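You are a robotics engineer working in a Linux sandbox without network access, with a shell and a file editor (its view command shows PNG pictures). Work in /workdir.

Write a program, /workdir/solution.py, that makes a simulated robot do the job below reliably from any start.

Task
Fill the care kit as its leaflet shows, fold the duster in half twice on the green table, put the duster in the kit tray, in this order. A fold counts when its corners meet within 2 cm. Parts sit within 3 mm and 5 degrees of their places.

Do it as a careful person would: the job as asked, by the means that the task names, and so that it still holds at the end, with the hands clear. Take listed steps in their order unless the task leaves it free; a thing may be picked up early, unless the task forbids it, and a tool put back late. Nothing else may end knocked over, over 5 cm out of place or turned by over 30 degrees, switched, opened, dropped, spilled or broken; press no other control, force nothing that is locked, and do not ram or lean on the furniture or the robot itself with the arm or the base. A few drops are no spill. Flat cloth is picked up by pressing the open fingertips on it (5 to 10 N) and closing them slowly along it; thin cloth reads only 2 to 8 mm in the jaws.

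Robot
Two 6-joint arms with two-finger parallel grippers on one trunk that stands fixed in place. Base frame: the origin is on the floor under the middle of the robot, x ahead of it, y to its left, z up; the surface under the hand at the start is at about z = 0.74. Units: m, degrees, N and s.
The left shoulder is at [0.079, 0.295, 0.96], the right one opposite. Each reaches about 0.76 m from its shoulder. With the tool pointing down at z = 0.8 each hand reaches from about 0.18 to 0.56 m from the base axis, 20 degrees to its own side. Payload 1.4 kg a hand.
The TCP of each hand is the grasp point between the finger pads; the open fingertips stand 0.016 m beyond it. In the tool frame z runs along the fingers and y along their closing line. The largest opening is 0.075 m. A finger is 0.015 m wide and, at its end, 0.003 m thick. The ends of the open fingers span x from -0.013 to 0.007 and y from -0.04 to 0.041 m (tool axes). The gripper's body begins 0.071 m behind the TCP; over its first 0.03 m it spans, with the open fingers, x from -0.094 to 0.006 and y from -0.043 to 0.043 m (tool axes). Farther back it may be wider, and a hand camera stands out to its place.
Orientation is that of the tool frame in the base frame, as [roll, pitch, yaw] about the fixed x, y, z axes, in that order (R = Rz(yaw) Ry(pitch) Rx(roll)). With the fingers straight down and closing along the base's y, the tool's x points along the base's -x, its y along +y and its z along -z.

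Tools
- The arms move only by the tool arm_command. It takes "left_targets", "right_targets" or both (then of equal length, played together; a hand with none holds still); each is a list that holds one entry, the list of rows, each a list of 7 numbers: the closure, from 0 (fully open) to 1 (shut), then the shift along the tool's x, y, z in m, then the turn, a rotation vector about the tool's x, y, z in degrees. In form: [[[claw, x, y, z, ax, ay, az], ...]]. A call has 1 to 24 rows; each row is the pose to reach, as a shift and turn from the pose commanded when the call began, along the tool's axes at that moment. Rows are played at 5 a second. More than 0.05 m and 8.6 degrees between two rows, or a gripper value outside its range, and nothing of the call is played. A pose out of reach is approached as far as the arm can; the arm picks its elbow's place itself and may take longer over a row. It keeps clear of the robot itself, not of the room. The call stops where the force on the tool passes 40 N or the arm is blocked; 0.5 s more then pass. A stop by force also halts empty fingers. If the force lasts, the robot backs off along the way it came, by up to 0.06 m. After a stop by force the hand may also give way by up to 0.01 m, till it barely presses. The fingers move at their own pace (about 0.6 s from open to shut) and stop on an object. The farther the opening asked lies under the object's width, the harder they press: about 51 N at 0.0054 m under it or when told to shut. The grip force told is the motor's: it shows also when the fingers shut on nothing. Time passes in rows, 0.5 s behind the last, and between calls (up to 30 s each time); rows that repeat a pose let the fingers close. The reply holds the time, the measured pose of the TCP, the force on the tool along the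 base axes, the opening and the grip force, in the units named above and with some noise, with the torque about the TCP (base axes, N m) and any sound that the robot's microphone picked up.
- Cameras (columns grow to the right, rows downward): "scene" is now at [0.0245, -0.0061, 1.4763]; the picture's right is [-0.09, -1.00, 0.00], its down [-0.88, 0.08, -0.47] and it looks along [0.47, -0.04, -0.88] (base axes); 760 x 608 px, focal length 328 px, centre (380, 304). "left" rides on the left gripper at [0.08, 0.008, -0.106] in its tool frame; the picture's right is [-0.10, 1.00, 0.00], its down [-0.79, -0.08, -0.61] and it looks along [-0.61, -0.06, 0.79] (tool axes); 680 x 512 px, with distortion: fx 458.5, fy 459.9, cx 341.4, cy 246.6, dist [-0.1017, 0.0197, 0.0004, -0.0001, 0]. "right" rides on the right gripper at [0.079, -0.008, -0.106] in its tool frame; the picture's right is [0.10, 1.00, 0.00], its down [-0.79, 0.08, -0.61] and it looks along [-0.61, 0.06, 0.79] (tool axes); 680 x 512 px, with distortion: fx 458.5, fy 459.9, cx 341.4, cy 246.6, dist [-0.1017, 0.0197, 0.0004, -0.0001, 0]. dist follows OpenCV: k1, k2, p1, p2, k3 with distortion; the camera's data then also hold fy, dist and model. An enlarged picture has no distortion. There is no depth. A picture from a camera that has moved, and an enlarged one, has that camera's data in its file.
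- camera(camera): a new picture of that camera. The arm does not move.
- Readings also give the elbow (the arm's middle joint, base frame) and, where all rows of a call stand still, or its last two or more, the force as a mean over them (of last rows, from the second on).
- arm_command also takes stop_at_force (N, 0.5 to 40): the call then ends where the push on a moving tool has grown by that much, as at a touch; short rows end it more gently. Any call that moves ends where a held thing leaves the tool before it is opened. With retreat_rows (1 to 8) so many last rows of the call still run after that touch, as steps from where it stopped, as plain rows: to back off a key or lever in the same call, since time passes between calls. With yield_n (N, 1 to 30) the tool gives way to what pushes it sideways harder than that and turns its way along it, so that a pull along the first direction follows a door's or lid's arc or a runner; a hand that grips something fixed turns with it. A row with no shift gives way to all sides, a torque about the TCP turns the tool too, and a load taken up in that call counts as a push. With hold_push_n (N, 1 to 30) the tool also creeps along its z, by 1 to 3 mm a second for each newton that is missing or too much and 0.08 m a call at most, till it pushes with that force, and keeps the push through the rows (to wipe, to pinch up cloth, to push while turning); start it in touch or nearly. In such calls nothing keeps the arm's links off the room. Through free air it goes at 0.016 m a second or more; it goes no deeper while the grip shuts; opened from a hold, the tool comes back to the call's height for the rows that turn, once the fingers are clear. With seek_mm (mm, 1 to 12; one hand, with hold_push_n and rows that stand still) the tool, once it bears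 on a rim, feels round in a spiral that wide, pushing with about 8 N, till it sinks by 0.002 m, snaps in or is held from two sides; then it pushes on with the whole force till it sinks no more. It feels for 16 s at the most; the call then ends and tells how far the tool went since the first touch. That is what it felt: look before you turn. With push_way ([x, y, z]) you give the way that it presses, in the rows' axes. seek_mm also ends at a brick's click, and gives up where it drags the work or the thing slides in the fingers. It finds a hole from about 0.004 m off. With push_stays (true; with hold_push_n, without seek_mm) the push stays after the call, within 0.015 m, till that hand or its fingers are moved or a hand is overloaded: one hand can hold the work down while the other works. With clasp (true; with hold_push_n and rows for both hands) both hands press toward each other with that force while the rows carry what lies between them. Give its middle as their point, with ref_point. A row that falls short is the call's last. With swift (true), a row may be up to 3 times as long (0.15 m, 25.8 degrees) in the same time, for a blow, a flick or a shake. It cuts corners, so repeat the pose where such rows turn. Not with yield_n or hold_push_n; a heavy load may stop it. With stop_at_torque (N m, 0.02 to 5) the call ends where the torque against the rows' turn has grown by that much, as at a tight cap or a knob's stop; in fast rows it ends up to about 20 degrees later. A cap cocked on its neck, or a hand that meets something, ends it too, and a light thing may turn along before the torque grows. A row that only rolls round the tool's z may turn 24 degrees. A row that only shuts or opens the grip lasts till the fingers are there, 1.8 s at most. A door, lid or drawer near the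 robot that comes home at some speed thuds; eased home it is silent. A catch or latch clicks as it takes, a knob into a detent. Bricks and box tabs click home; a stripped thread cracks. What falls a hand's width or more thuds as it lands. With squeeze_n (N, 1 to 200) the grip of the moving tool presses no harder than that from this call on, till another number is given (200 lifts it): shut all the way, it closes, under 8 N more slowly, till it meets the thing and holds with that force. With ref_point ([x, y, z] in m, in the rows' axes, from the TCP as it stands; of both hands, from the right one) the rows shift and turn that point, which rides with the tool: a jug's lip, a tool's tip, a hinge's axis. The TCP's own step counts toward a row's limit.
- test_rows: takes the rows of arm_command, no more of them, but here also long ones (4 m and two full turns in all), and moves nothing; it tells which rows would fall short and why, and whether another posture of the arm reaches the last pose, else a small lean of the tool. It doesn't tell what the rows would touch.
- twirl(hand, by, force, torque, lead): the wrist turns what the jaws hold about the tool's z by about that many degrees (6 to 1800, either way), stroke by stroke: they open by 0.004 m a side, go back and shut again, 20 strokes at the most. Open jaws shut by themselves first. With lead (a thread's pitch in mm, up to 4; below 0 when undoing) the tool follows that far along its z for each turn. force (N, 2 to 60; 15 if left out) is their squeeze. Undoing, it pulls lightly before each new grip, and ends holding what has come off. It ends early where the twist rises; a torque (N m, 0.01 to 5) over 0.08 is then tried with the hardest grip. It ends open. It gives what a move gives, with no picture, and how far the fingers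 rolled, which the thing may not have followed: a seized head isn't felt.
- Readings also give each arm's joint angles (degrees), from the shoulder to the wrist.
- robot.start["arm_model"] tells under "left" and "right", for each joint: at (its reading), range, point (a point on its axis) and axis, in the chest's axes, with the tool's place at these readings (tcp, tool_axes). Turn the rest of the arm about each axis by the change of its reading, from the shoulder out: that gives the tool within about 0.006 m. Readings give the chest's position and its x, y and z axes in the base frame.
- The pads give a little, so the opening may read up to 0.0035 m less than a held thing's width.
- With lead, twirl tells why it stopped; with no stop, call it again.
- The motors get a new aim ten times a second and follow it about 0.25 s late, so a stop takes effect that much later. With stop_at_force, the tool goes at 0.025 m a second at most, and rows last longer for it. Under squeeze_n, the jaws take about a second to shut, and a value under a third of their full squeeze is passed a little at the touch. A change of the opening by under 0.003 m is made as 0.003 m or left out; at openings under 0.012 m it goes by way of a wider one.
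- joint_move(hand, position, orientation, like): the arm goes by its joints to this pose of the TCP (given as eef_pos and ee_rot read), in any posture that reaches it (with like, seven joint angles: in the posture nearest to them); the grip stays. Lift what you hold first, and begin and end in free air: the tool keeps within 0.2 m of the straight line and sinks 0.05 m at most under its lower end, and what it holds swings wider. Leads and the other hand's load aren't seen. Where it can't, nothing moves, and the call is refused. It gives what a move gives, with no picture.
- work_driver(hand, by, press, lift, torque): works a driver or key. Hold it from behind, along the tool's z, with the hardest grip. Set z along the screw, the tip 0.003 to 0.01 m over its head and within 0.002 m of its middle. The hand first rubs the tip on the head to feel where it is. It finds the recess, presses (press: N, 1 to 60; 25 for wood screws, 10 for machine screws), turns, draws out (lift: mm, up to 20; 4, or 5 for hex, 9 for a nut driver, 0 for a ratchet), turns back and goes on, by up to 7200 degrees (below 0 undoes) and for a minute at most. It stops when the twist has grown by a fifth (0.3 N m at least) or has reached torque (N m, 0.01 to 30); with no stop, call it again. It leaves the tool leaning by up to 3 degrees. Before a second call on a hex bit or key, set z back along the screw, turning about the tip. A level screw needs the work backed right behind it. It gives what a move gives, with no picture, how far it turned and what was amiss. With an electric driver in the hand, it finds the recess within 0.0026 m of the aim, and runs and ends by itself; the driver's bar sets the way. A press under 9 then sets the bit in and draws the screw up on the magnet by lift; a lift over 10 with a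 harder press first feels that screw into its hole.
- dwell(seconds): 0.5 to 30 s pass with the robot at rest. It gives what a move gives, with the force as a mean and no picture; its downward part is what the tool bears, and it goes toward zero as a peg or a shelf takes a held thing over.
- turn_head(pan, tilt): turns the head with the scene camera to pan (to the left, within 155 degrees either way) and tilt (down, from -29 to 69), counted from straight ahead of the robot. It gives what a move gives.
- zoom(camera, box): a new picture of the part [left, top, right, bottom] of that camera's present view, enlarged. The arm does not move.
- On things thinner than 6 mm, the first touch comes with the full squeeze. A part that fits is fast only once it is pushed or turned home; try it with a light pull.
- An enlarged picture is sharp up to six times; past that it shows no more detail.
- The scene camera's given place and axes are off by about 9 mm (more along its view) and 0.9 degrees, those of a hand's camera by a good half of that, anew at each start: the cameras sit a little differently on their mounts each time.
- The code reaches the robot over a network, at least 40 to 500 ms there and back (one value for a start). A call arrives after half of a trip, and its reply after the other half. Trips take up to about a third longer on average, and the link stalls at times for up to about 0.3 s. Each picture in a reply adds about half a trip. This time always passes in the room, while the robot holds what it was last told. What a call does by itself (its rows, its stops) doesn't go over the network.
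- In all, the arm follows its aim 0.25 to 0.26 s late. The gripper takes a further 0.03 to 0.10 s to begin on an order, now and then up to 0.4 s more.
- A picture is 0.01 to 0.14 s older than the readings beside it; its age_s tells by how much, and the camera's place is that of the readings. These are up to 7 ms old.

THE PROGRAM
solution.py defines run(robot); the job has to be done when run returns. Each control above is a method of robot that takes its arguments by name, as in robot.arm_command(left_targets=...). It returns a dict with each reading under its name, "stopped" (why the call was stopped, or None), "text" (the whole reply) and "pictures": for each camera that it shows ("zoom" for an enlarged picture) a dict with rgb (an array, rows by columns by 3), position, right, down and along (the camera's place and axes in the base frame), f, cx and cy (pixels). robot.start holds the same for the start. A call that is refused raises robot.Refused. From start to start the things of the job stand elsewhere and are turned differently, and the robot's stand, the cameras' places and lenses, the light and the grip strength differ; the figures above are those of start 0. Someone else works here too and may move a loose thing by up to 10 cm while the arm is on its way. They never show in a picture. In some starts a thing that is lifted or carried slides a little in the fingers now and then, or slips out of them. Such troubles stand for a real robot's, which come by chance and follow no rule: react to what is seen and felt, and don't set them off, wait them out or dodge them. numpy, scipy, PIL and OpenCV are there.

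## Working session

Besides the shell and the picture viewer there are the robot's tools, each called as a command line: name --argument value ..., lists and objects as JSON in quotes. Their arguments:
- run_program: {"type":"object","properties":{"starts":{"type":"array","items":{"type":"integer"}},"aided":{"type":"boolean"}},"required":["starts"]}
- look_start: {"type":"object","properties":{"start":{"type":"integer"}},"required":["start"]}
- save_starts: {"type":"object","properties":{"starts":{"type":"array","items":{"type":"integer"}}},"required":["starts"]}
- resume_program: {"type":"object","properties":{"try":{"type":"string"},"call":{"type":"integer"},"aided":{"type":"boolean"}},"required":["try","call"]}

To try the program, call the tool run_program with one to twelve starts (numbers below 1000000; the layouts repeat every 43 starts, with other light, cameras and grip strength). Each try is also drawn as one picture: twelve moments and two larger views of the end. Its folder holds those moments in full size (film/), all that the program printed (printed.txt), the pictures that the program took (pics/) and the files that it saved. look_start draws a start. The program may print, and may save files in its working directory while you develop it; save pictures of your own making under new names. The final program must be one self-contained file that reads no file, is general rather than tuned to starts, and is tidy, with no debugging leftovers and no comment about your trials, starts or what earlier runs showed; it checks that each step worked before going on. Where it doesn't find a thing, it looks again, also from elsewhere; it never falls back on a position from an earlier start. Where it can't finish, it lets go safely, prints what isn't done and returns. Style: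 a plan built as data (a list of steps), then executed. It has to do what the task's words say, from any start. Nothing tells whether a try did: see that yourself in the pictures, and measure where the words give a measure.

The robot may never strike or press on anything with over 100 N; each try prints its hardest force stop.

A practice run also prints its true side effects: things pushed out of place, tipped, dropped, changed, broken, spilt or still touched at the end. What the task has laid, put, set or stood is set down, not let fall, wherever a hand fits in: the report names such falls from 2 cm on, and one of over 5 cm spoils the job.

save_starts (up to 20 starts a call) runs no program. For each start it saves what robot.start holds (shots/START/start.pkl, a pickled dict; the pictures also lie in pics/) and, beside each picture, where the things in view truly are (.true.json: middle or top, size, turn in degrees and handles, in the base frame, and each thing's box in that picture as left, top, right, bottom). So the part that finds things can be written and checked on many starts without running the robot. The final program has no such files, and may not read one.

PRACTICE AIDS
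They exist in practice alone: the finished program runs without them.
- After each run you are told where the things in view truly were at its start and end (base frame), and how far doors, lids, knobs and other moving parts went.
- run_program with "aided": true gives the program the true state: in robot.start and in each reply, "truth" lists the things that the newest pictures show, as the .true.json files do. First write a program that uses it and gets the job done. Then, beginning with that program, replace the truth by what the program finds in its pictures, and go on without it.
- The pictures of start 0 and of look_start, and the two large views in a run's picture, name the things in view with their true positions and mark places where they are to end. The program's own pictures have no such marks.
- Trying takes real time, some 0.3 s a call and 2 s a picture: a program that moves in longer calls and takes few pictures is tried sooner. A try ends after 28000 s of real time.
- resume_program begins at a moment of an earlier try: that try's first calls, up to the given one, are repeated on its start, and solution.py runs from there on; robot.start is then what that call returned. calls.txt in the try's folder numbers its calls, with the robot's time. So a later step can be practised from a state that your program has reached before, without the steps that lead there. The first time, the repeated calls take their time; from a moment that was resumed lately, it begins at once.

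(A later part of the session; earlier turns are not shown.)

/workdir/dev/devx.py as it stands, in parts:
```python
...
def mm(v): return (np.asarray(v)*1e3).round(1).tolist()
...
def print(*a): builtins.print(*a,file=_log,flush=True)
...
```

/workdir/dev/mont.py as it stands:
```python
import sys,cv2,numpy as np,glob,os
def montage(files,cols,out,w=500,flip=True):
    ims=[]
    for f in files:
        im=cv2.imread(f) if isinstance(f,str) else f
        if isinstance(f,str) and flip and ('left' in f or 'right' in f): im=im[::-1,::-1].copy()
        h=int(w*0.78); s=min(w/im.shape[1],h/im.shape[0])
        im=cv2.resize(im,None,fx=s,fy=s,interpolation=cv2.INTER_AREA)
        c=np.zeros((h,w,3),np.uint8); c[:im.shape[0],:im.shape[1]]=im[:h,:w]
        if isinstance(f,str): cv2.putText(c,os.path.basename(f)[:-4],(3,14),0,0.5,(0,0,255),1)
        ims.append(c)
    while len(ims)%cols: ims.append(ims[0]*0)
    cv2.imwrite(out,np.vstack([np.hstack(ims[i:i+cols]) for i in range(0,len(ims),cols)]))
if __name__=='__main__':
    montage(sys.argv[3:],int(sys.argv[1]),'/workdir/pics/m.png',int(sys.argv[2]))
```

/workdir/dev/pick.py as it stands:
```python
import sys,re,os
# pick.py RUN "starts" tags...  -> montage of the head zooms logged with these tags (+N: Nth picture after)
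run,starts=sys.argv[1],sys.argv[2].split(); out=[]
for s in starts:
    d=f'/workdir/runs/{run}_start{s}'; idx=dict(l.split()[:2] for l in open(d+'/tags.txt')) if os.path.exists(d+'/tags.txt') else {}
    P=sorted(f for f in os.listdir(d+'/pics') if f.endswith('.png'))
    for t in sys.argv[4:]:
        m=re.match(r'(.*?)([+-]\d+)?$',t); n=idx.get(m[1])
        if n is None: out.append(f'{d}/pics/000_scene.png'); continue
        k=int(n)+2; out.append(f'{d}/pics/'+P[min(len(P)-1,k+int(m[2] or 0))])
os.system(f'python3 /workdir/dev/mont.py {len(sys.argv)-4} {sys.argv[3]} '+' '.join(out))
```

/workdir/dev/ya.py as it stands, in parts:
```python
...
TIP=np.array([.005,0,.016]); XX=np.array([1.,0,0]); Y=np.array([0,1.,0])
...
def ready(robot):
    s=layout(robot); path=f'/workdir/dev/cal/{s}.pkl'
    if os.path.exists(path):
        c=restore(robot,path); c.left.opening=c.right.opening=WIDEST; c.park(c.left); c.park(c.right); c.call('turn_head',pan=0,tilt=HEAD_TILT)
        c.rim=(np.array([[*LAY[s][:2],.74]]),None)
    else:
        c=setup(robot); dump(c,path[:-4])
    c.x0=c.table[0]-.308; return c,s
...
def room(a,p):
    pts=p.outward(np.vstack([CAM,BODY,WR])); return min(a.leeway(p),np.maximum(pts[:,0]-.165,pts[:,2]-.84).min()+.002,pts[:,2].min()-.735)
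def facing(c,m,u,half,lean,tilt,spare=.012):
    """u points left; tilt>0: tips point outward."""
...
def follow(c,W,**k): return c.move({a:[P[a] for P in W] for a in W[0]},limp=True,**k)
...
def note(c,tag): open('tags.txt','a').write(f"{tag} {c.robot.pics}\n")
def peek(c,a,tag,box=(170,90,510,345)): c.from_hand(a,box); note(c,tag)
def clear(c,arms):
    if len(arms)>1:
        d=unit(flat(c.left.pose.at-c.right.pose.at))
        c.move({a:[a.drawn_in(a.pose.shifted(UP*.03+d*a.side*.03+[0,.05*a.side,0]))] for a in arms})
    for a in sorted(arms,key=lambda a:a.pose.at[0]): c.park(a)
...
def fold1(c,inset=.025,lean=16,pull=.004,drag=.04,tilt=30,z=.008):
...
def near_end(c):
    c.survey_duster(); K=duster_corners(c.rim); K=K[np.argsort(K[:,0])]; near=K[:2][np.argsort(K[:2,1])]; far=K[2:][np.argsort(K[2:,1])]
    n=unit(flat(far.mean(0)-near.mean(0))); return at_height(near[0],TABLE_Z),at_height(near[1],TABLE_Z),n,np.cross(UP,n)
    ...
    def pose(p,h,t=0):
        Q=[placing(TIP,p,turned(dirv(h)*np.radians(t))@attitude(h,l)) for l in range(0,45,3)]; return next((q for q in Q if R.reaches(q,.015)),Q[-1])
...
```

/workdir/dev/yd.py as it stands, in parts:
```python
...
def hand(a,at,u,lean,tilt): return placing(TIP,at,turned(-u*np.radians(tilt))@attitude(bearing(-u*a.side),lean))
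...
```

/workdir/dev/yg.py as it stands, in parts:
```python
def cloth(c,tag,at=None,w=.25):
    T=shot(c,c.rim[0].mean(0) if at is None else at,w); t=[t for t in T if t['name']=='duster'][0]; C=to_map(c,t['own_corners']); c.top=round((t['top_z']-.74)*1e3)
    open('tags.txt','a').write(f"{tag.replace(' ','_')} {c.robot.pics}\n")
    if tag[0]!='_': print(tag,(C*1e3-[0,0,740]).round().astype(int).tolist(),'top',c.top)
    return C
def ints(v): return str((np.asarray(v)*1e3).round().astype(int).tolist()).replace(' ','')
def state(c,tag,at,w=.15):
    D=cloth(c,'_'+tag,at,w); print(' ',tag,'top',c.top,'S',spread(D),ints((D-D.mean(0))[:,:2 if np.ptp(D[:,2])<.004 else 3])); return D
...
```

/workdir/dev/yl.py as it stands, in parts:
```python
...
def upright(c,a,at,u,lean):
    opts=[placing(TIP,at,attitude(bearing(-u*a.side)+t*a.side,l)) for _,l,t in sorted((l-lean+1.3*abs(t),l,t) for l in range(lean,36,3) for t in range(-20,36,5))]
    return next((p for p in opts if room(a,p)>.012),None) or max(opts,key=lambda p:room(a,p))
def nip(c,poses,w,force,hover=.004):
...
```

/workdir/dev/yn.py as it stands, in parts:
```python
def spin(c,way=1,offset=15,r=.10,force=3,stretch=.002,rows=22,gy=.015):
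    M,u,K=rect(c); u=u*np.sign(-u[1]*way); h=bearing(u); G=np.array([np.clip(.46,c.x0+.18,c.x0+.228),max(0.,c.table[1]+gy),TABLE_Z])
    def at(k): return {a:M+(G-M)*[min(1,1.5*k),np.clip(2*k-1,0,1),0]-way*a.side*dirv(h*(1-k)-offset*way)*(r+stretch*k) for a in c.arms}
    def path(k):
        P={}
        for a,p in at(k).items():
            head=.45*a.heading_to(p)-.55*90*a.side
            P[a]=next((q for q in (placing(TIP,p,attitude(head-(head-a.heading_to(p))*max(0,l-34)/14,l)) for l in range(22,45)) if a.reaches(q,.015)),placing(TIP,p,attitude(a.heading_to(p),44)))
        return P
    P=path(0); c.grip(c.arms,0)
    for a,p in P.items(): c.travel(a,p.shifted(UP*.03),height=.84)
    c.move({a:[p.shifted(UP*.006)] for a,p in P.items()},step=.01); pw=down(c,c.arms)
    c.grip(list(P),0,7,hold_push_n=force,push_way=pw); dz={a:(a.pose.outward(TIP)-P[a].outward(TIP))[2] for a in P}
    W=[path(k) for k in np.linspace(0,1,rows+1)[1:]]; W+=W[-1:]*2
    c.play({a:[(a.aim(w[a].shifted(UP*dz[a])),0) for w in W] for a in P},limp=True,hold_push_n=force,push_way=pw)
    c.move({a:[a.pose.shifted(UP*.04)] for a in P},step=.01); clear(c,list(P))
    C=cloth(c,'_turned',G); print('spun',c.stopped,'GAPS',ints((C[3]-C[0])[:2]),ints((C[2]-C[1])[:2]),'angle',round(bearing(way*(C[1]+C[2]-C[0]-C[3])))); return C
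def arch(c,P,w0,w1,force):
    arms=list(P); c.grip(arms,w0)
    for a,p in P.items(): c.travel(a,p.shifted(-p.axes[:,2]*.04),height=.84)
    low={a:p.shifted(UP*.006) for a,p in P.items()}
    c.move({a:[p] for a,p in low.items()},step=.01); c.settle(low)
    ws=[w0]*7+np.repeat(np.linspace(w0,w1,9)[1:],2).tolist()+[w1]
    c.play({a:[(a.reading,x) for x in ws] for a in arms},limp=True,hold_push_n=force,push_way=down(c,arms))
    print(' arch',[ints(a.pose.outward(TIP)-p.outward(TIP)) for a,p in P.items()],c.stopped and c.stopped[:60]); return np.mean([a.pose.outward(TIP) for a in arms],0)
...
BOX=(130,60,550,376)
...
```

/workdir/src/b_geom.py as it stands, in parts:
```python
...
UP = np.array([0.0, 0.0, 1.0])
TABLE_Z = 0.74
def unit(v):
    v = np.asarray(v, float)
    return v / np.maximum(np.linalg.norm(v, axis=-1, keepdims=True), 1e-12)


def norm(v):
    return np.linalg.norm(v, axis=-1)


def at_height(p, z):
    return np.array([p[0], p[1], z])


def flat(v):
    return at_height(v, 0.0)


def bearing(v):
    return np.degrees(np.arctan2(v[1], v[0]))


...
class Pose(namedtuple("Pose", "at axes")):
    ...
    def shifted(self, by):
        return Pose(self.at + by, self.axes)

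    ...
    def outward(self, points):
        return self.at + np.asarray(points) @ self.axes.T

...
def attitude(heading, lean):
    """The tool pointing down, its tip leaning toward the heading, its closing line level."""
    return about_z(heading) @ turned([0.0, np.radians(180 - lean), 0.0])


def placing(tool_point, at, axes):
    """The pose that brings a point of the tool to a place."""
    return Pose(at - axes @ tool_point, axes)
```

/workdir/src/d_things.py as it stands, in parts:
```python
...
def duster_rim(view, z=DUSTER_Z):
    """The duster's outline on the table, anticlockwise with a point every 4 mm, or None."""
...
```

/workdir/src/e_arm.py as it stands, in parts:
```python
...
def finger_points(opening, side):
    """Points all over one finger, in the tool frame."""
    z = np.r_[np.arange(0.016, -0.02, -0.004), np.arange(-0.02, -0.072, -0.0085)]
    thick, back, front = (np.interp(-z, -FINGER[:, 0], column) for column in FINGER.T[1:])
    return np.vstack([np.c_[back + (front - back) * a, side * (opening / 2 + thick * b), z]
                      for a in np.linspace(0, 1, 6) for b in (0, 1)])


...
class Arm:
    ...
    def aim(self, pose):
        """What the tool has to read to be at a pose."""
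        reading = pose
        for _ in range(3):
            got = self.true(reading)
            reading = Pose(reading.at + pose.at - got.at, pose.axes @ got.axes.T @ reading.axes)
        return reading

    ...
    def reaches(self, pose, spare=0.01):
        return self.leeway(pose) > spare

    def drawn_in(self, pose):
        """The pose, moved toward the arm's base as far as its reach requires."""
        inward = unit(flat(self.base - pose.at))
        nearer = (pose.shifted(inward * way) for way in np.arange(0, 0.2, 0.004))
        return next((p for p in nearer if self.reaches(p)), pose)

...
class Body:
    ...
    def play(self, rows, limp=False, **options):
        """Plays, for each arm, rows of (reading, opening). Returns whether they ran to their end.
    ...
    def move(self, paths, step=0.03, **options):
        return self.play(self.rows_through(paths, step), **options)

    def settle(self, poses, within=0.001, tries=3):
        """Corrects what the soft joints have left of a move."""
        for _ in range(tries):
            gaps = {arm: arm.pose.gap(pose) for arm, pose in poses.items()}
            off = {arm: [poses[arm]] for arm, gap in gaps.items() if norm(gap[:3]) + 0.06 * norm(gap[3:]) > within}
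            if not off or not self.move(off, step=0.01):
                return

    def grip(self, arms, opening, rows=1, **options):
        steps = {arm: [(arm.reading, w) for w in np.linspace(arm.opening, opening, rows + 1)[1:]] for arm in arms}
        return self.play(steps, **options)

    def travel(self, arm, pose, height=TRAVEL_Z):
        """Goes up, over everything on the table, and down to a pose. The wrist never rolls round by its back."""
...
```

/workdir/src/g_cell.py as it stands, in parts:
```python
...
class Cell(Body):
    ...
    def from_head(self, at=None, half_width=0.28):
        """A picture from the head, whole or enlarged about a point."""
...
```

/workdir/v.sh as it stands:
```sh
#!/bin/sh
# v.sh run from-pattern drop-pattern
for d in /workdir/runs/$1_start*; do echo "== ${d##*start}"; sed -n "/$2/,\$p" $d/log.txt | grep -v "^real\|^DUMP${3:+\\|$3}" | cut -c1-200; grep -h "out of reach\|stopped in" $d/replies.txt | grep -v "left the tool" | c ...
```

View /workdir/pics/m.png

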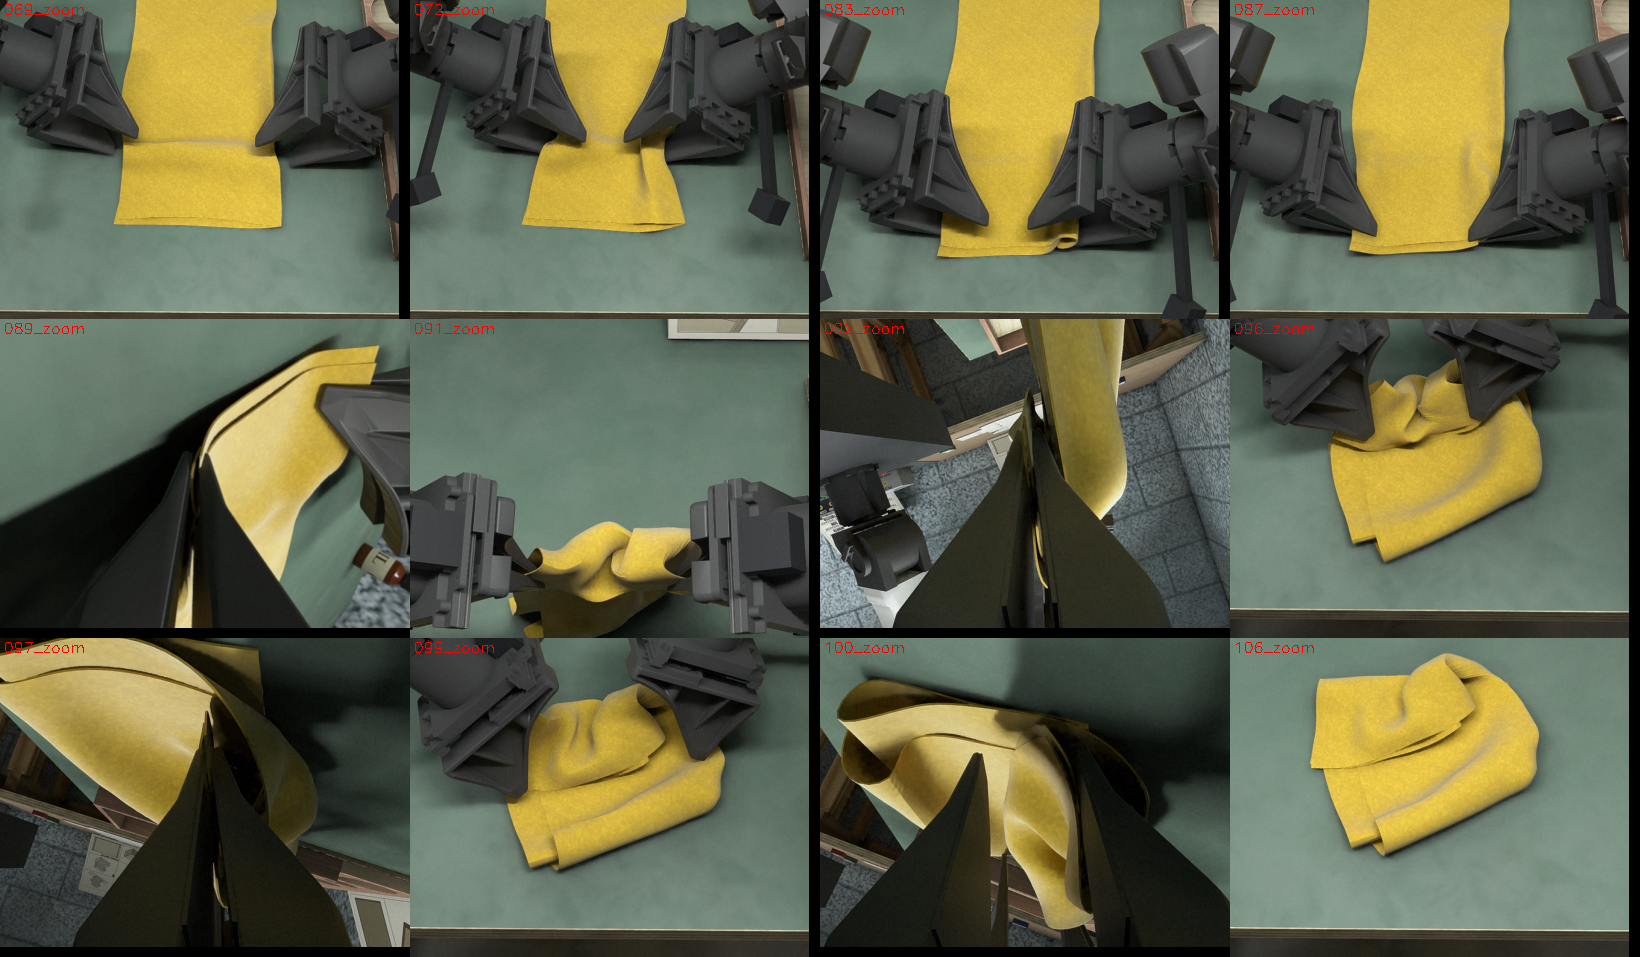

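```bash
cd /workdir && grep -n "^#" runs/054_start8/replies.txt | tail -32 | cut -c1-120; awk '/^#7[0-9] arm_command/{p=1} p' runs/054_start8/replies.txt | grep -i "^#\|eef_pos\|ee_rot\|stopped" | head -60 | cut -c1-160
```

```text
1020:#55 arm_command {'left_targets': 8, 'right_targets': 8}
1043:#56 zoom {'camera': 'scene', 'box': [276, 303, 470, 458]}
1044:#57 zoom {'camera': 'left', 'box': [130, 60, 550, 376]}
1045:#58 zoom {'camera': 'right', 'box': [130, 60, 550, 376]}
1046:#59 arm_command {'left_targets': 8, 'right_targets': 8}
1069:#60 zoom {'camera': 'scene', 'box': [276, 303, 470, 458]}
1070:#61 zoom {'camera': 'left', 'box': [130, 60, 550, 376]}
1071:#62 arm_command {'left_targets': 7, 'right_targets': 7}
1094:#63 zoom {'camera': 'scene', 'box': [276, 303, 470, 458]}
1095:#64 zoom {'camera': 'left', 'box': [130, 60, 550, 376]}
1096:#65 arm_command {'left_targets': 3, 'right_targets': 3}
1119:#66 zoom {'camera': 'scene', 'box': [276, 303, 470, 458]}
1120:#67 zoom {'camera': 'left', 'box': [130, 60, 550, 376]}
1121:#68 arm_command {'left_targets': 9, 'right_targets': 9}
1146:#69 zoom {'camera': 'scene', 'box': [276, 303, 470, 458]}
1147:#70 zoom {'camera': 'left', 'box': [130, 60, 550, 376]}
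1148:#71 zoom {'camera': 'right', 'box': [130, 60, 550, 376]}
1149:#72 arm_command {'left_targets': 18, 'right_targets': 18}
1172:#73 zoom {'camera': 'scene', 'box': [289, 271, 452, 401]}
1173:#74 zoom {'camera': 'left', 'box': [130, 60, 550, 376]}
1174:#75 arm_command {'left_targets': 24, 'right_targets': 24}
1197:#76 arm_command {'left_targets': 1, 'right_targets': 1}
1220:#77 zoom {'camera': 'scene', 'box': [291, 344, 443, 465]}
1221:#78 zoom {'camera': 'left', 'box': [130, 60, 550, 376]}
1222:#79 arm_command {'left_targets': 5, 'right_targets': 5}
1247:#80 zoom {'camera': 'scene', 'box': [291, 344, 443, 465]}
1248:#81 zoom {'camera': 'left', 'box': [130, 60, 550, 376]}
1249:#82 arm_command {'left_targets': 10, 'right_targets': 10}
1272:#83 arm_command {'left_targets': 4, 'right_targets': 4}
1295:#84 arm_command {'left_targets': 16, 'swift': True}
1319:#85 arm_command {'right_targets': 18, 'swift': True}
1343:#86 zoom {'camera': 'scene', 'box': [291, 344, 443, 465]}
#72 arm_command {'left_targets': 18, 'right_targets': 18}
left_eef_pos: [0.291, 0.0723, 0.9311]
left_ee_rot: [156.2, 55.2, 71.8]
right_eef_pos: [0.2962, -0.0419, 0.9187]
right_ee_rot: [-160.5, 53.9, -74.5]
#73 zoom {'camera': 'scene', 'box': [289, 271, 452, 401]}
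#74 zoom {'camera': 'left', 'box': [130, 60, 550, 376]}
#75 arm_command {'left_targets': 24, 'right_targets': 24}
left_eef_pos: [0.3489, 0.0847, 0.7756]
left_ee_rot: [-150.7, 38.6, 124.0]
right_eef_pos: [0.3696, -0.0233, 0.777]
right_ee_rot: [148.8, 34.9, -97.6]
#76 arm_command {'left_targets': 1, 'right_targets': 1}
left_eef_pos: [0.3448, 0.0821, 0.7739]
left_ee_rot: [-151.4, 36.7, 122.7]
right_eef_pos: [0.369, -0.0251, 0.7768]
right_ee_rot: [149.4, 32.1, -96.0]
#77 zoom {'camera': 'scene', 'box': [291, 344, 443, 465]}
#78 zoom {'camera': 'left', 'box': [130, 60, 550, 376]}
#79 arm_command {'left_targets': 5, 'right_targets': 5}
left_eef_pos: [0.3313, 0.1012, 0.7649]
left_ee_rot: [-151.9, 29.8, 123.7]
right_eef_pos: [0.364, -0.0492, 0.7721]
right_ee_rot: [149.2, 25.1, -95.3]
#80 zoom {'camera': 'scene', 'box': [291, 344, 443, 465]}
#81 zoom {'camera': 'left', 'box': [130, 60, 550, 376]}
#82 arm_command {'left_targets': 10, 'right_targets': 10}
left_eef_pos: [0.3649, 0.1214, 0.8026]
left_ee_rot: [-151.8, 29.0, 124.1]
right_eef_pos: [0.4034, -0.0497, 0.8098]
right_ee_rot: [149.0, 24.8, -95.6]
#83 arm_command {'left_targets': 4, 'right_targets': 4}
left_eef_pos: [0.3575, 0.2024, 0.833]
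left_ee_rot: [-151.9, 28.6, 123.9]
right_eef_pos: [0.395, -0.1362, 0.8403]
right_ee_rot: [149.4, 25.1, -95.3]
#84 arm_command {'left_targets': 16, 'swift': True}
left_eef_pos: [0.13, 0.5717, 0.9817]
left_ee_rot: [178.6, 0.6, -102.2]
right_eef_pos: [0.3952, -0.1366, 0.8404]
right_ee_rot: [149.4, 25.1, -95.4]
#85 arm_command {'right_targets': 18, 'swift': True}
left_eef_pos: [0.1302, 0.5718, 0.9817]
left_ee_rot: [178.6, 0.6, -102.3]
right_eef_pos: [0.1467, -0.5424, 0.9844]
right_ee_rot: [-179.1, -2.5, 103.8]
#86 zoom {'camera': 'scene', 'box': [291, 344, 443, 465]}
```

```bash
cd /workdir
cat > dev/yo.py <<'EOF'
def tongue(a,at,u,lean,tilt,w):
    """The lower fingertip's middle over `at`, its lowest point at at's height."""
    A=hand(a,at,u,lean,tilt).axes; s=-np.sign(A[2,1]); p=placing(np.array([.0015,s*(w/2+.002),.016]),at,A)
    return p.shifted(UP*(at[2]-p.outward(finger_points(w,s)[:,:])[:,2].min()))
def enter(c,a,E,n,u,lean,tilt,w,depth,gap,tag,trace=0.):
    P=lambda x,z=0,t=tilt,w=w,y=0:tongue(a,at_height(E+n*x+u*y*a.side,TABLE_Z+gap+z),u,lean,t,w); c.grip([a],w,limp=True)
    if norm(a.pose.at-E)>.12: c.travel(a,P(-.014,.04),height=.84)
    c.move({a:[P(-.014,.035),P(-.012,.004)]},step=.02,limp=True); c.settle({a:P(-.010)},tries=2); peek(c,a,'mouth'+tag,BOX); print('  room',tag,round(room(a,P(-.012))*1e3),ints(a.pose.at-P(-.01).at),c.stopped)
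    c.move({a:[P(depth)]+[P(depth,y=trace)]},step=.005,limp=True); peek(c,a,'in'+tag,BOX); D=cloth(c,'_in'+tag,E+n*.1,.2)
    c.play({a:[(a.aim(P(depth,.002*k,tilt-max(0,tilt-46)*k,w*(1-k),trace)),w*(1-k)) for k in [.15,.3,.45,.6,.75,1,1,1,1]]},limp=True); peek(c,a,'on'+tag,BOX); return D
def eflip(c,C,w0=.075,stroke=.028,force=9,ia=.013,ib=.011,tl=55,w=.05,depth=.02,gap=.002,trace=0.,right='pinch',lean=29,tilt=-32,zl=.010,back=.02,wo=.025,F=.47,sweep=.03):
    R,Lf=c.right,c.left; c.info=[]; Cl,O,n,u=near_end(c); rel=lambda E:ints(np.c_[(E-C)@n,(E-C)@u][[0,3,1,2]]); print('  O-B0',ints((O-C[0])[:2]))
    M=O+n*(ia+.003)-u*(ib+w0/2); P=next(p for p in(placing(TIP,M,attitude(bearing(n),l)) for l in range(0,40,4)) if Lf.reaches(p,.015))
    got=arch(c,{Lf:P},w0,w0-stroke,force); M=M+u*((got-M)@u); c.move({Lf:[Lf.pose.shifted(UP*.012),Lf.pose.shifted(UP*.05-n*.01)]},step=.008,limp=True)
    E=M-n*((M-O)@n); D=cloth(c,'_arched',E+n*.1,.2); print('  arched',rel(D),'top',c.top)
    D=enter(c,Lf,E+n*.002,n,u,lean,tl,w,depth,gap,'l',trace); print('  in',rel(D))
    D=cloth(c,'_clamped',E+n*.1,.2); tipl=Lf.pose.outward(TIP); print('  clamped',rel(D),'corner-tip',ints(np.c_[(D-tipl)@n,(D-tipl)@u,(D-tipl)@UP][[0,3]]),mm(Lf.width),round(Lf.squeeze))
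    c.move({Lf:[Lf.pose.shifted(u*stroke*.5+UP*.002)]},step=.005,limp=True)
    rim=duster_rim(c.from_head(E+n*.08-u*.03,.2))[0]; note(c,'rim'); K=rim[(rim@(-n-u)).argmax()]; K[2]=TABLE_Z; print('  closed corner',ints((K-Cl)[:2]),'from left tip',mm((Lf.pose.outward(TIP)-K)@u))
    if right=='pinch': nip(c,{R:upright(c,R,K+n*.024+u*.02,u,30)},.037,6)
    else: enter(c,R,K+u*right,n,u,30,50,.04,.016,.003,'r'); print('  right',mm(R.width),round(R.squeeze))
    D=cloth(c,'_both',E+n*.1,.2); print('  both',rel(D))
    got={a:a.pose.outward(TIP) for a in c.arms}; half=(got[Lf]-got[R])@u/2+.001; M=at_height((got[Lf]+got[R])/2,TABLE_Z); skew=((got[Lf]-got[R])@n)
    tipl=got[Lf]; side=((D[[0,3]]-tipl)@u).mean(); over=-((D[[0,3]]-tipl)@n).mean(); print('  half',mm(half),'skew',mm(skew),'side',mm(side),'over',mm(over))
    F=max(c.x0+.2,F); B=np.array([F-.178,M[1],TABLE_Z+.17])
    follow(c,[{a:a.pose.shifted(UP*.025) for a in c.arms},facing(c,(M+B)/2+UP*.01,u,half,lean,25),facing(c,B,Y,half,lean,15)],step=.015)
    D=cloth(c,'_dragged',B+[.18,0,-.17],.18); print('  dragged far',ints((D[2]-D[1])[:2]),'at',mm(D[1,0]),'held',ints(D[[0,3]]-Lf.pose.outward(TIP))); peek(c,Lf,'up',BOX)
    far=at_height(D[[1,2]].mean(0),TABLE_Z); n=unit(flat(far-B)-Y*(half+side)); u=np.cross(UP,n); E=far-u*(half+side)-n*back; mid=E-n*.03
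    P=lambda x,z,t:facing(c,E+n*x+UP*z,u,half,lean,t)
    Q=P(0,zl,tilt); follow(c,[P(-.12,.135,5),P(-.075,.075,tilt*.7),P(-.04,.03,tilt),P(-.015,zl+.004,tilt),Q],step=.012); c.settle(Q,.002,1)
    print('  plan',c.info); state(c,'laid',mid); peek(c,Lf,'h1',BOX)
    if right=='pinch' and sweep:
        c.grip([R],.045,6,limp=True); c.move({R:[R.drawn_in(R.pose.shifted(n*sweep*f+UP*z)) for f,z in((1,.002),(1.3,.04))]},step=.008,limp=True); state(c,'swept',mid); arms=[Lf]
    else: arms=c.arms
    c.grip(arms,wo,5,limp=True); state(c,'open',mid); peek(c,Lf,'h2',BOX)
    c.move({a:[a.drawn_in(a.pose.shifted(n*x+UP*z)) for x,z in((.02,.004),(.03,.04))] for a in arms},step=.008,limp=True)
    clear(c,c.arms); return state(c,'END',mid)
EOF
sed -i 's/np.clip(.46,c.x0+.18,c.x0+.228)/np.clip(.48,c.x0+.18,c.x0+.232)/' dev/yn.py
cat > dev/y1.py <<'EOF'
def experiment(robot):
    c,s=ready(robot); fold1(c); C=spin(c,1)
    P={0:dict(tl=48),8:dict(w0=.06,stroke=.026,tl=48,right=.012),10:dict(tl=55,right=.012),14:dict(w0=.06,stroke=.026,tl=58,w=.06),28:dict(tl=48,trace=.012,ia=.022),29:dict(tl=60,w=.06,trace=.012,right=.016)}[s]; print('VAR',P)
    eflip(c,C,**P)
EOF
./mk.sh dev/ya.py dev/yb.py dev/yd.py dev/yg.py dev/yk.py dev/yl.py dev/yn.py dev/yo.py dev/y1.py
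```

```text
(no output)
```

run_program --starts '[0,8,10,14,28,29]' --aided true

```text
start 0: the program ran to its end; ended at 152 s after 85 calls; force stops 2, the hardest at 40 N; side effects: none; picture: runs/055_start0/film.png
truly, at the start (base frame, m): polish tin middle [0.356, 0.335, 0.755], turned 120.0 degrees; oil bottle middle [0.445, 0.283, 0.779], turned 68.0 degrees; buffing brush middle [0.637, 0.288, 0.759], turned 42.0 degrees; filler stick middle [0.701, 0.227, 0.765], turned -64.0 degrees; filler stick middle [0.264, 0.264, 0.765], turned -78.0 degrees; duster middle [0.423, 0.032, 0.74], its own corners [[0.253, 0.196, 0.741], [0.262, -0.128, 0.741], [0.585, -0.125, 0.741], [0.576, 0.198, 0.741]], 100% lying open; green table top [0.535, -0.02, 0.74], turned -90.0 degrees; kit tray top [0.389, -0.286, 0.745], turned -90.0 degrees; kit tray middle [0.43, -0.286, 0.753], turned -90.0 degrees
truly, at the end (base frame, m): polish tin middle [0.356, 0.335, 0.755], turned 120.0 degrees; oil bottle middle [0.445, 0.283, 0.779], turned 68.0 degrees; buffing brush middle [0.637, 0.288, 0.759], turned 42.0 degrees; filler stick middle [0.701, 0.227, 0.765], turned -64.0 degrees; filler stick middle [0.264, 0.264, 0.765], turned -78.0 degrees; duster middle [0.516, 0.0, 0.746], its own corners [[0.458, 0.058, 0.751], [0.569, 0.1, 0.741], [0.573, 0.101, 0.742], [0.471, 0.074, 0.752]], 27% lying open; green table top [0.535, -0.02, 0.74], turned -90.0 degrees; kit tray top [0.389, -0.286, 0.745], turned -90.0 degrees

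start 8: the program ran to its end; ended at 158 s after 84 calls; force stops 0; side effects: none; picture: runs/055_start8/film.png
truly, at the start (base frame, m): polish tin middle [0.301, 0.248, 0.755], turned 179.0 degrees; oil bottle middle [0.621, 0.328, 0.779], turned 78.0 degrees; buffing brush middle [0.386, 0.275, 0.759], turned 40.0 degrees; filler stick middle [0.478, 0.333, 0.765], turned -32.0 degrees; filler stick middle [0.456, 0.285, 0.765], turned -167.0 degrees; duster middle [0.434, 0.024, 0.74], its own corners [[0.269, 0.193, 0.741], [0.268, -0.131, 0.741], [0.591, -0.137, 0.741], [0.592, 0.186, 0.741]], 100% lying open; green table top [0.535, -0.02, 0.74], turned -90.0 degrees; kit tray top [0.389, -0.286, 0.745], turned -90.0 degrees; kit tray middle [0.43, -0.286, 0.753], turned -90.0 degrees
truly, at the end (base frame, m): polish tin middle [0.301, 0.248, 0.755], turned 179.0 degrees; oil bottle middle [0.621, 0.328, 0.779], turned 78.0 degrees; buffing brush middle [0.386, 0.275, 0.759], turned 40.0 degrees; filler stick middle [0.478, 0.333, 0.765], turned -32.0 degrees; filler stick middle [0.456, 0.285, 0.765], turned -167.0 degrees; duster middle [0.449, 0.056, 0.745], its own corners [[0.341, 0.205, 0.744], [0.594, 0.057, 0.741], [0.527, 0.127, 0.741], [0.547, 0.093, 0.743]], 38% lying open; green table top [0.535, -0.02, 0.74], turned -90.0 degrees; kit tray top [0.389, -0.286, 0.745], turned -90.0 degrees

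start 10: the program ran to its end; ended at 153 s after 86 calls; force stops 0; side effects: none; picture: runs/055_start10/film.png
truly, at the start (base frame, m): polish tin middle [0.428, 0.342, 0.755], turned -80.0 degrees; oil bottle middle [0.648, 0.422, 0.779], turned -50.0 degrees; buffing brush middle [0.514, 0.308, 0.759], turned -131.0 degrees; filler stick middle [0.561, 0.388, 0.765], turned 73.0 degrees; filler stick middle [0.338, 0.396, 0.765], turned 82.0 degrees; duster middle [0.489, 0.084, 0.74], its own corners [[0.312, 0.242, 0.741], [0.333, -0.081, 0.741], [0.655, -0.067, 0.741], [0.635, 0.256, 0.741]], 100% lying open; green table top [0.585, 0.03, 0.74], turned -90.0 degrees; kit tray top [0.439, -0.236, 0.745], turned -90.0 degrees; kit tray middle [0.48, -0.236, 0.753], turned -90.0 degrees
truly, at the end (base frame, m): polish tin middle [0.428, 0.342, 0.755], turned -80.0 degrees; oil bottle middle [0.648, 0.422, 0.779], turned -50.0 degrees; buffing brush middle [0.514, 0.308, 0.759], turned -131.0 degrees; filler stick middle [0.561, 0.388, 0.765], turned 73.0 degrees; filler stick middle [0.338, 0.396, 0.765], turned 82.0 degrees; duster middle [0.42, 0.069, 0.749], its own corners [[0.345, -0.04, 0.741], [0.487, 0.162, 0.741], [0.5, 0.168, 0.741], [0.472, 0.147, 0.743]], 33% lying open; green table top [0.585, 0.03, 0.74], turned -90.0 degrees; kit tray top [0.439, -0.236, 0.745], turned -90.0 degrees

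start 14: the program ran to its end; ended at 165 s after 88 calls; force stops 1, the hardest at 40 N; side effects: none; picture: runs/055_start14/film.png
truly, at the start (base frame, m): polish tin middle [0.423, 0.418, 0.755], turned 28.0 degrees; oil bottle middle [0.679, 0.383, 0.779], turned -144.0 degrees; buffing brush middle [0.544, 0.39, 0.759], turned 39.0 degrees; filler stick middle [0.738, 0.304, 0.765], turned 170.0 degrees; filler stick middle [0.523, 0.318, 0.765], turned 159.0 degrees; duster middle [0.537, 0.109, 0.74], its own corners [[0.358, 0.264, 0.741], [0.383, -0.058, 0.741], [0.705, -0.04, 0.741], [0.68, 0.282, 0.741]], 100% lying open; green table top [0.635, 0.03, 0.74], turned -90.0 degrees; kit tray top [0.489, -0.236, 0.745], turned -90.0 degrees; kit tray middle [0.53, -0.236, 0.753], turned -90.0 degrees
truly, at the end (base frame, m): polish tin middle [0.423, 0.418, 0.755], turned 28.0 degrees; oil bottle middle [0.679, 0.383, 0.779], turned -144.0 degrees; buffing brush middle [0.544, 0.39, 0.759], turned 39.0 degrees; filler stick middle [0.738, 0.304, 0.765], turned 170.0 degrees; filler stick middle [0.523, 0.318, 0.765], turned 159.0 degrees; duster middle [0.516, -0.005, 0.747], its own corners [[0.444, -0.077, 0.743], [0.57, 0.09, 0.741], [0.575, 0.09, 0.741], [0.529, 0.049, 0.742]], 25% lying open; green table top [0.635, 0.03, 0.74], turned -90.0 degrees; kit tray top [0.489, -0.236, 0.745], turned -90.0 degrees

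start 28: the program ran to its end; ended at 161 s after 84 calls; force stops 1, the hardest at 40 N; side effects: none; picture: runs/055_start28/film.png
truly, at the start (base frame, m): polish tin middle [0.632, 0.287, 0.755], turned 166.0 degrees; oil bottle middle [0.336, 0.251, 0.779], turned -75.0 degrees; buffing brush middle [0.282, 0.401, 0.759], turned -177.0 degrees; filler stick middle [0.551, 0.331, 0.765], turned 133.0 degrees; filler stick middle [0.334, 0.373, 0.765], turned -18.0 degrees; duster middle [0.435, 0.049, 0.74], its own corners [[0.238, 0.181, 0.741], [0.303, -0.136, 0.741], [0.621, -0.077, 0.741], [0.556, 0.239, 0.741]], 100% lying open; green table top [0.535, -0.02, 0.74], turned -90.0 degrees; kit tray top [0.389, -0.286, 0.745], turned -90.0 degrees; kit tray middle [0.43, -0.286, 0.753], turned -90.0 degrees
truly, at the end (base frame, m): polish tin middle [0.632, 0.287, 0.755], turned 166.0 degrees; oil bottle middle [0.336, 0.251, 0.779], turned -75.0 degrees; buffing brush middle [0.282, 0.401, 0.759], turned -177.0 degrees; filler stick middle [0.551, 0.331, 0.765], turned 133.0 degrees; filler stick middle [0.334, 0.373, 0.765], turned -18.0 degrees; duster middle [0.418, -0.003, 0.749], its own corners [[0.331, -0.089, 0.741], [0.494, 0.082, 0.741], [0.484, 0.085, 0.742], [0.446, 0.121, 0.751]], 32% lying open; green table top [0.535, -0.02, 0.74], turned -90.0 degrees; kit tray top [0.389, -0.286, 0.745], turned -90.0 degrees

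start 29: the program ran to its end; ended at 158 s after 83 calls; force stops 0; side effects: none; picture: runs/055_start29/film.png
truly, at the start (base frame, m): polish tin middle [0.556, 0.252, 0.755], turned -106.0 degrees; oil bottle middle [0.402, 0.236, 0.779], turned -160.0 degrees; buffing brush middle [0.468, 0.302, 0.759], turned -52.0 degrees; filler stick middle [0.468, 0.389, 0.765], turned -61.0 degrees; filler stick middle [0.609, 0.331, 0.765], turned 7.0 degrees; duster middle [0.549, 0.019, 0.74], its own corners [[0.373, 0.178, 0.741], [0.391, -0.145, 0.741], [0.714, -0.133, 0.741], [0.696, 0.189, 0.741]], 100% lying open; green table top [0.635, -0.02, 0.74], turned -90.0 degrees; kit tray top [0.489, -0.286, 0.745], turned -90.0 degrees; kit tray middle [0.53, -0.286, 0.753], turned -90.0 degrees
truly, at the end (base frame, m): polish tin middle [0.556, 0.252, 0.755], turned -106.0 degrees; oil bottle middle [0.402, 0.236, 0.779], turned -160.0 degrees; buffing brush middle [0.468, 0.302, 0.759], turned -52.0 degrees; filler stick middle [0.468, 0.389, 0.765], turned -61.0 degrees; filler stick middle [0.609, 0.331, 0.765], turned 7.0 degrees; duster middle [0.469, 0.005, 0.75], its own corners [[0.395, -0.082, 0.741], [0.54, 0.096, 0.741], [0.555, 0.096, 0.741], [0.541, 0.102, 0.743]], 29% lying open; green table top [0.635, -0.02, 0.74], turned -90.0 degrees; kit tray top [0.489, -0.286, 0.745], turned -90.0 degrees
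```

```bash
cd /workdir && ./v.sh 055 spun
```

```text
== 0
spun None GAPS [4,-4] [4,-1] angle -3
VAR {'tl': 48}
  O-B0 [1,0]
 arch ['[-2,0,0]'] None
  arched [[0,3],[1,5],[-1,-1],[-1,0]] top 16
  room l -10 [0,0,-1] None
  in [[6,-9],[6,2],[-1,-1],[-1,0]]
  clamped [[2,-12],[-2,1],[-3,0],[-3,0]] corner-tip [[-24,34,-2],[-23,43,5]] 1.8 51
  closed corner [-7,37] from left tip 90.1
 nip ['[0,0,4]'] ['[1,4,-1]'] ['[3,9,-1]'] [(2.0, 51)] None
  both [[1,2],[-4,13],[-12,-10],[-12,-10]]
  half 31.6 skew -1.7 side 36.8 over 25.3
  dragged far [4,-1] at 556.5 held [[-24,33,5],[-6,35,30]]
  plan [(25, 48), (15, 112), (1, 21), (5, 90), (-13, 23), (-8, 20), (-2, 23)]
  laid top 47 S 101.1 [[-50,-18,10],[36,17,-19],[40,18,-18],[-27,-17,27]]
  swept top 47 S 102.5 [[-52,-18,12],[35,16,-20],[39,17,-19],[-22,-15,26]]
  open top 45 S 123.4 [[-61,-35,3],[44,19,-16],[48,20,-15],[-32,-5,28]]
  END top 34 S 123.1 [[-59,-26,5],[51,18,-5],[55,19,-4],[-47,-10,6]]
left hand out of reach, approached as far as the arm can: row 7 (row 7: the arm would meet the other arm; short by 0.011 m and 4.0
stopped in row 4 (left hand): the force on the tool passed its limit at 40 N (the readings are from after the stop) (hand on the o
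stopped in row 24 (left hand): the force on the tool passed its limit at 40 N (the readings are from after the stop) (hand on the 
== 10
spun None GAPS [3,-4] [5,2] angle -3
VAR {'tl': 55, 'right': 0.012}
  O-B0 [1,1]
 arch ['[-1,0,-1]'] None
  arched [[1,3],[2,6],[-2,0],[-2,0]] top 16
  room l -2 [-1,0,2] None
  in [[2,5],[4,5],[-2,0],[-2,0]]
  clamped [[2,9],[4,7],[-2,0],[-2,0]] corner-tip [[-23,53,-5],[-18,47,8]] 1.5 58
  closed corner [-11,25] from left tip 105.0
  room r 4 [1,0,1] None
  right 1.5 58
  both [[-4,3],[12,36],[-1,-1],[7,-3]]
  half 54.9 skew 6.7 side 36.9 over 22.5
  dragged far [12,6] at 467.2 held [[-30,-147,-136],[-19,48,10]]
  plan [(25, 54), (15, 112), (-11, 12), (5, 106), (-22, 28), (-20, 12), (-14, 14)]
  laid top 47 S 258.2 [[-101,-149],[39,54],[51,60],[12,34]]
  open top 47 S 258.8 [[-104,-150],[35,53],[48,59],[21,38]]
  END top 47 S 259.4 [[-105,-150],[36,53],[49,59],[21,38]]
== 14
spun None GAPS [1,-5] [5,-1] angle -5
VAR {'w0': 0.06, 'stroke': 0.026, 'tl': 58, 'w': 0.06}
  O-B0 [0,0]
 arch ['[-2,1,-2]'] None
  arched [[-1,-13],[-3,-4],[-2,-1],[-2,-1]] top 16
  room l -8 [-1,0,4] None
  in [[3,-9],[18,-20],[-2,-1],[-2,-1]]
  clamped [[3,-6],[14,-20],[-2,-1],[-2,-1]] corner-tip [[-22,31,-5],[-9,12,17]] 0.0 43
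  closed corner [-4,26] from left tip 109.0
 nip ['[1,0,4]'] ['[2,3,-1]'] ['[3,8,-1]'] [(1.8, 20)] None
  both [[-1,-3],[16,7],[-2,-5],[-2,-5]]
  half 41.6 skew -3.9 side 22.9 over 14.7
  dragged far [5,-1] at 539.3 held [[7,-151,-106],[6,-59,-57]]
  plan [(25, 68), (15, 115), (-2, 17), (5, 84), (-16, 13), (-11, 15), (-5, 18)]
  laid top 51 S 209.0 [[-91,-107,6],[46,47,-3],[51,47,-3],[-5,14,-2]]
  swept top 43 S 212.3 [[-86,-115],[40,52],[45,52],[0,11]]
  open top 45 S 212.3 [[-86,-115],[40,52],[45,52],[0,11]]
  END top 44 S 212.3 [[-86,-115],[41,52],[46,52],[0,11]]
left hand out of reach, approached as far as the arm can: row 1 (row 1: joint 4 at its end (1 is at the shoulder); short by 0.008 
left hand out of reach, approached as far as the arm can: row 1 (row 1: joint 4 at its end (1 is at the shoulder); short by 0.004 
right hand out of reach, approached as far as the arm can: row 16 (row 16: the arm would meet the other arm; short by 0.013 m and 
== 28
spun None GAPS [4,-6] [5,1] angle -4
VAR {'tl': 48, 'trace': 0.012, 'ia': 0.022}
  O-B0 [0,1]
 arch ['[-1,0,0]'] None
  arched [[-1,0],[2,2],[-2,0],[-2,0]] top 16
  room l -4 [0,0,0] None
  in [[7,14],[11,10],[-2,0],[-2,0]]
  clamped [[5,12],[6,11],[-2,0],[-2,0]] corner-tip [[-20,45,-5],[-15,39,6]] 1.4 60
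  closed corner [-5,29] from left tip 112.6
 nip ['[0,0,4]'] ['[1,1,0]'] ['[2,5,0]'] [(1.6, 60)] None
  both [[-7,19],[7,27],[-11,-15],[-12,-17]]
  half 44.7 skew -5.6 side 37.2 over 22.8
  dragged far [-12,6] at 464.3 held [[7,-151,-137],[7,37,17]]
  plan [(25, 50), (15, 112), (-26, 22), (5, 107), (-22, 59), (-32, 27), (-32, 14)]
  laid top 47 S 211.4 [[-103,-113,-8],[46,37,-8],[35,43,-7],[22,33,21]]
  swept top 39 S 236.2 [[-104,-137,-5],[60,32,-5],[49,36,-4],[-5,69,14]]
  open top 40 S 236.2 [[-107,-136,-7],[56,35,-7],[46,38,-6],[6,62,21]]
  END top 40 S 239.6 [[-108,-139,-3],[55,32,-3],[45,35,-2],[7,71,7]]
stopped in row 5 (left hand): the force on the tool passed its limit at 40 N (the readings are from after the stop) (hand on the o
== 29
spun None GAPS [3,-5] [4,-2] angle -3
VAR {'tl': 60, 'w': 0.06, 'trace': 0.012, 'right': 0.016}
  O-B0 [1,1]
 arch ['[0,1,-3]'] None
  arched [[1,5],[3,7],[-3,0],[-2,0]] top 16
  room l 2 [-1,0,3] None
  in [[4,11],[10,12],[-3,0],[-2,0]]
  clamped [[4,11],[13,10],[-3,0],[-2,0]] corner-tip [[-22,43,-8],[-9,37,14]] 1.6 56
  closed corner [-4,28] from left tip 114.4
  room r 18 [0,0,0] None
  right 1.6 56
  both [[3,11],[18,28],[-2,-1],[7,-2]]
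  half 52.5 skew -4.2 side 34.0 over 13.7
  dragged far [15,0] at 530.4 held [[-57,-138,-119],[-1,39,9]]
  plan [(25, 78), (15, 107), (-2, 14), (5, 84), (-16, 13), (-11, 12), (-5, 15)]
  laid top 49 S 237.3 [[-108,-135,-5],[33,43,-5],[48,44,-5],[26,48,15]]
  open top 49 S 240.8 [[-112,-137],[32,44],[47,44],[33,50]]
  END top 49 S 239.3 [[-111,-136],[32,43],[47,44],[33,49]]
left hand out of reach, approached as far as the arm can: row 1 (row 1: the arm would meet the robot's body; short by 0.004 m and 
== 8
spun None GAPS [7,-4] [7,0] angle -4
VAR {'w0': 0.06, 'stroke': 0.026, 'tl': 48, 'right': 0.012}
  O-B0 [1,1]
 arch ['[-2,-1,0]'] None
  arched [[3,3],[3,6],[-2,1],[-2,0]] top 16
  room l -13 [0,-1,1] None
  in [[7,-4],[7,-1],[-2,1],[-2,0]]
  clamped [[6,-6],[6,2],[-2,1],[-2,0]] corner-tip [[-21,32,-6],[-14,37,-2]] 1.5 58
  closed corner [-4,30] from left tip 103.6
  room r -13 [-3,1,8] None
  right 0.0 41
  both [[15,26],[13,31],[6,-4],[7,-7]]
  half 59.0 skew -7.5 side 41.7 over 11.9
  dragged far [-67,69] at 581.2 held [[0,119,-169],[-17,38,3]]
  plan [(25, 45), (15, 112), (-5, 13), (5, 92), (-19, 13), (-11, 24), (-8, 15)]
  laid top 38 S 293.1 [[-160,86,-3],[92,-63,-5],[26,7,-5],[42,-30,11]]
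  open top 39 S 293.1 [[-161,86,-2],[92,-63,-5],[26,7,-5],[43,-29,13]]
  END top 38 S 293.1 [[-161,85],[91,-64],[25,6],[45,-28]]
right hand out of reach, approached as far as the arm can: row 3 (row 3: the arm would meet the robot's body; short by 0.004 m and
right hand out of reach, approached as far as the arm can: row 1 (row 1: the arm would meet the robot's body; short by 0.007 m and
right hand out of reach, approached as far as the arm can: row 1 (row 1: the arm would meet the robot's body; short by 0.008 m and
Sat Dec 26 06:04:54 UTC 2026
```

```bash
cd /workdir && python3 dev/pick.py 055 "0 10 28 29" 330 _arched mouthl inl onl _both
```

```text
(no output)
```

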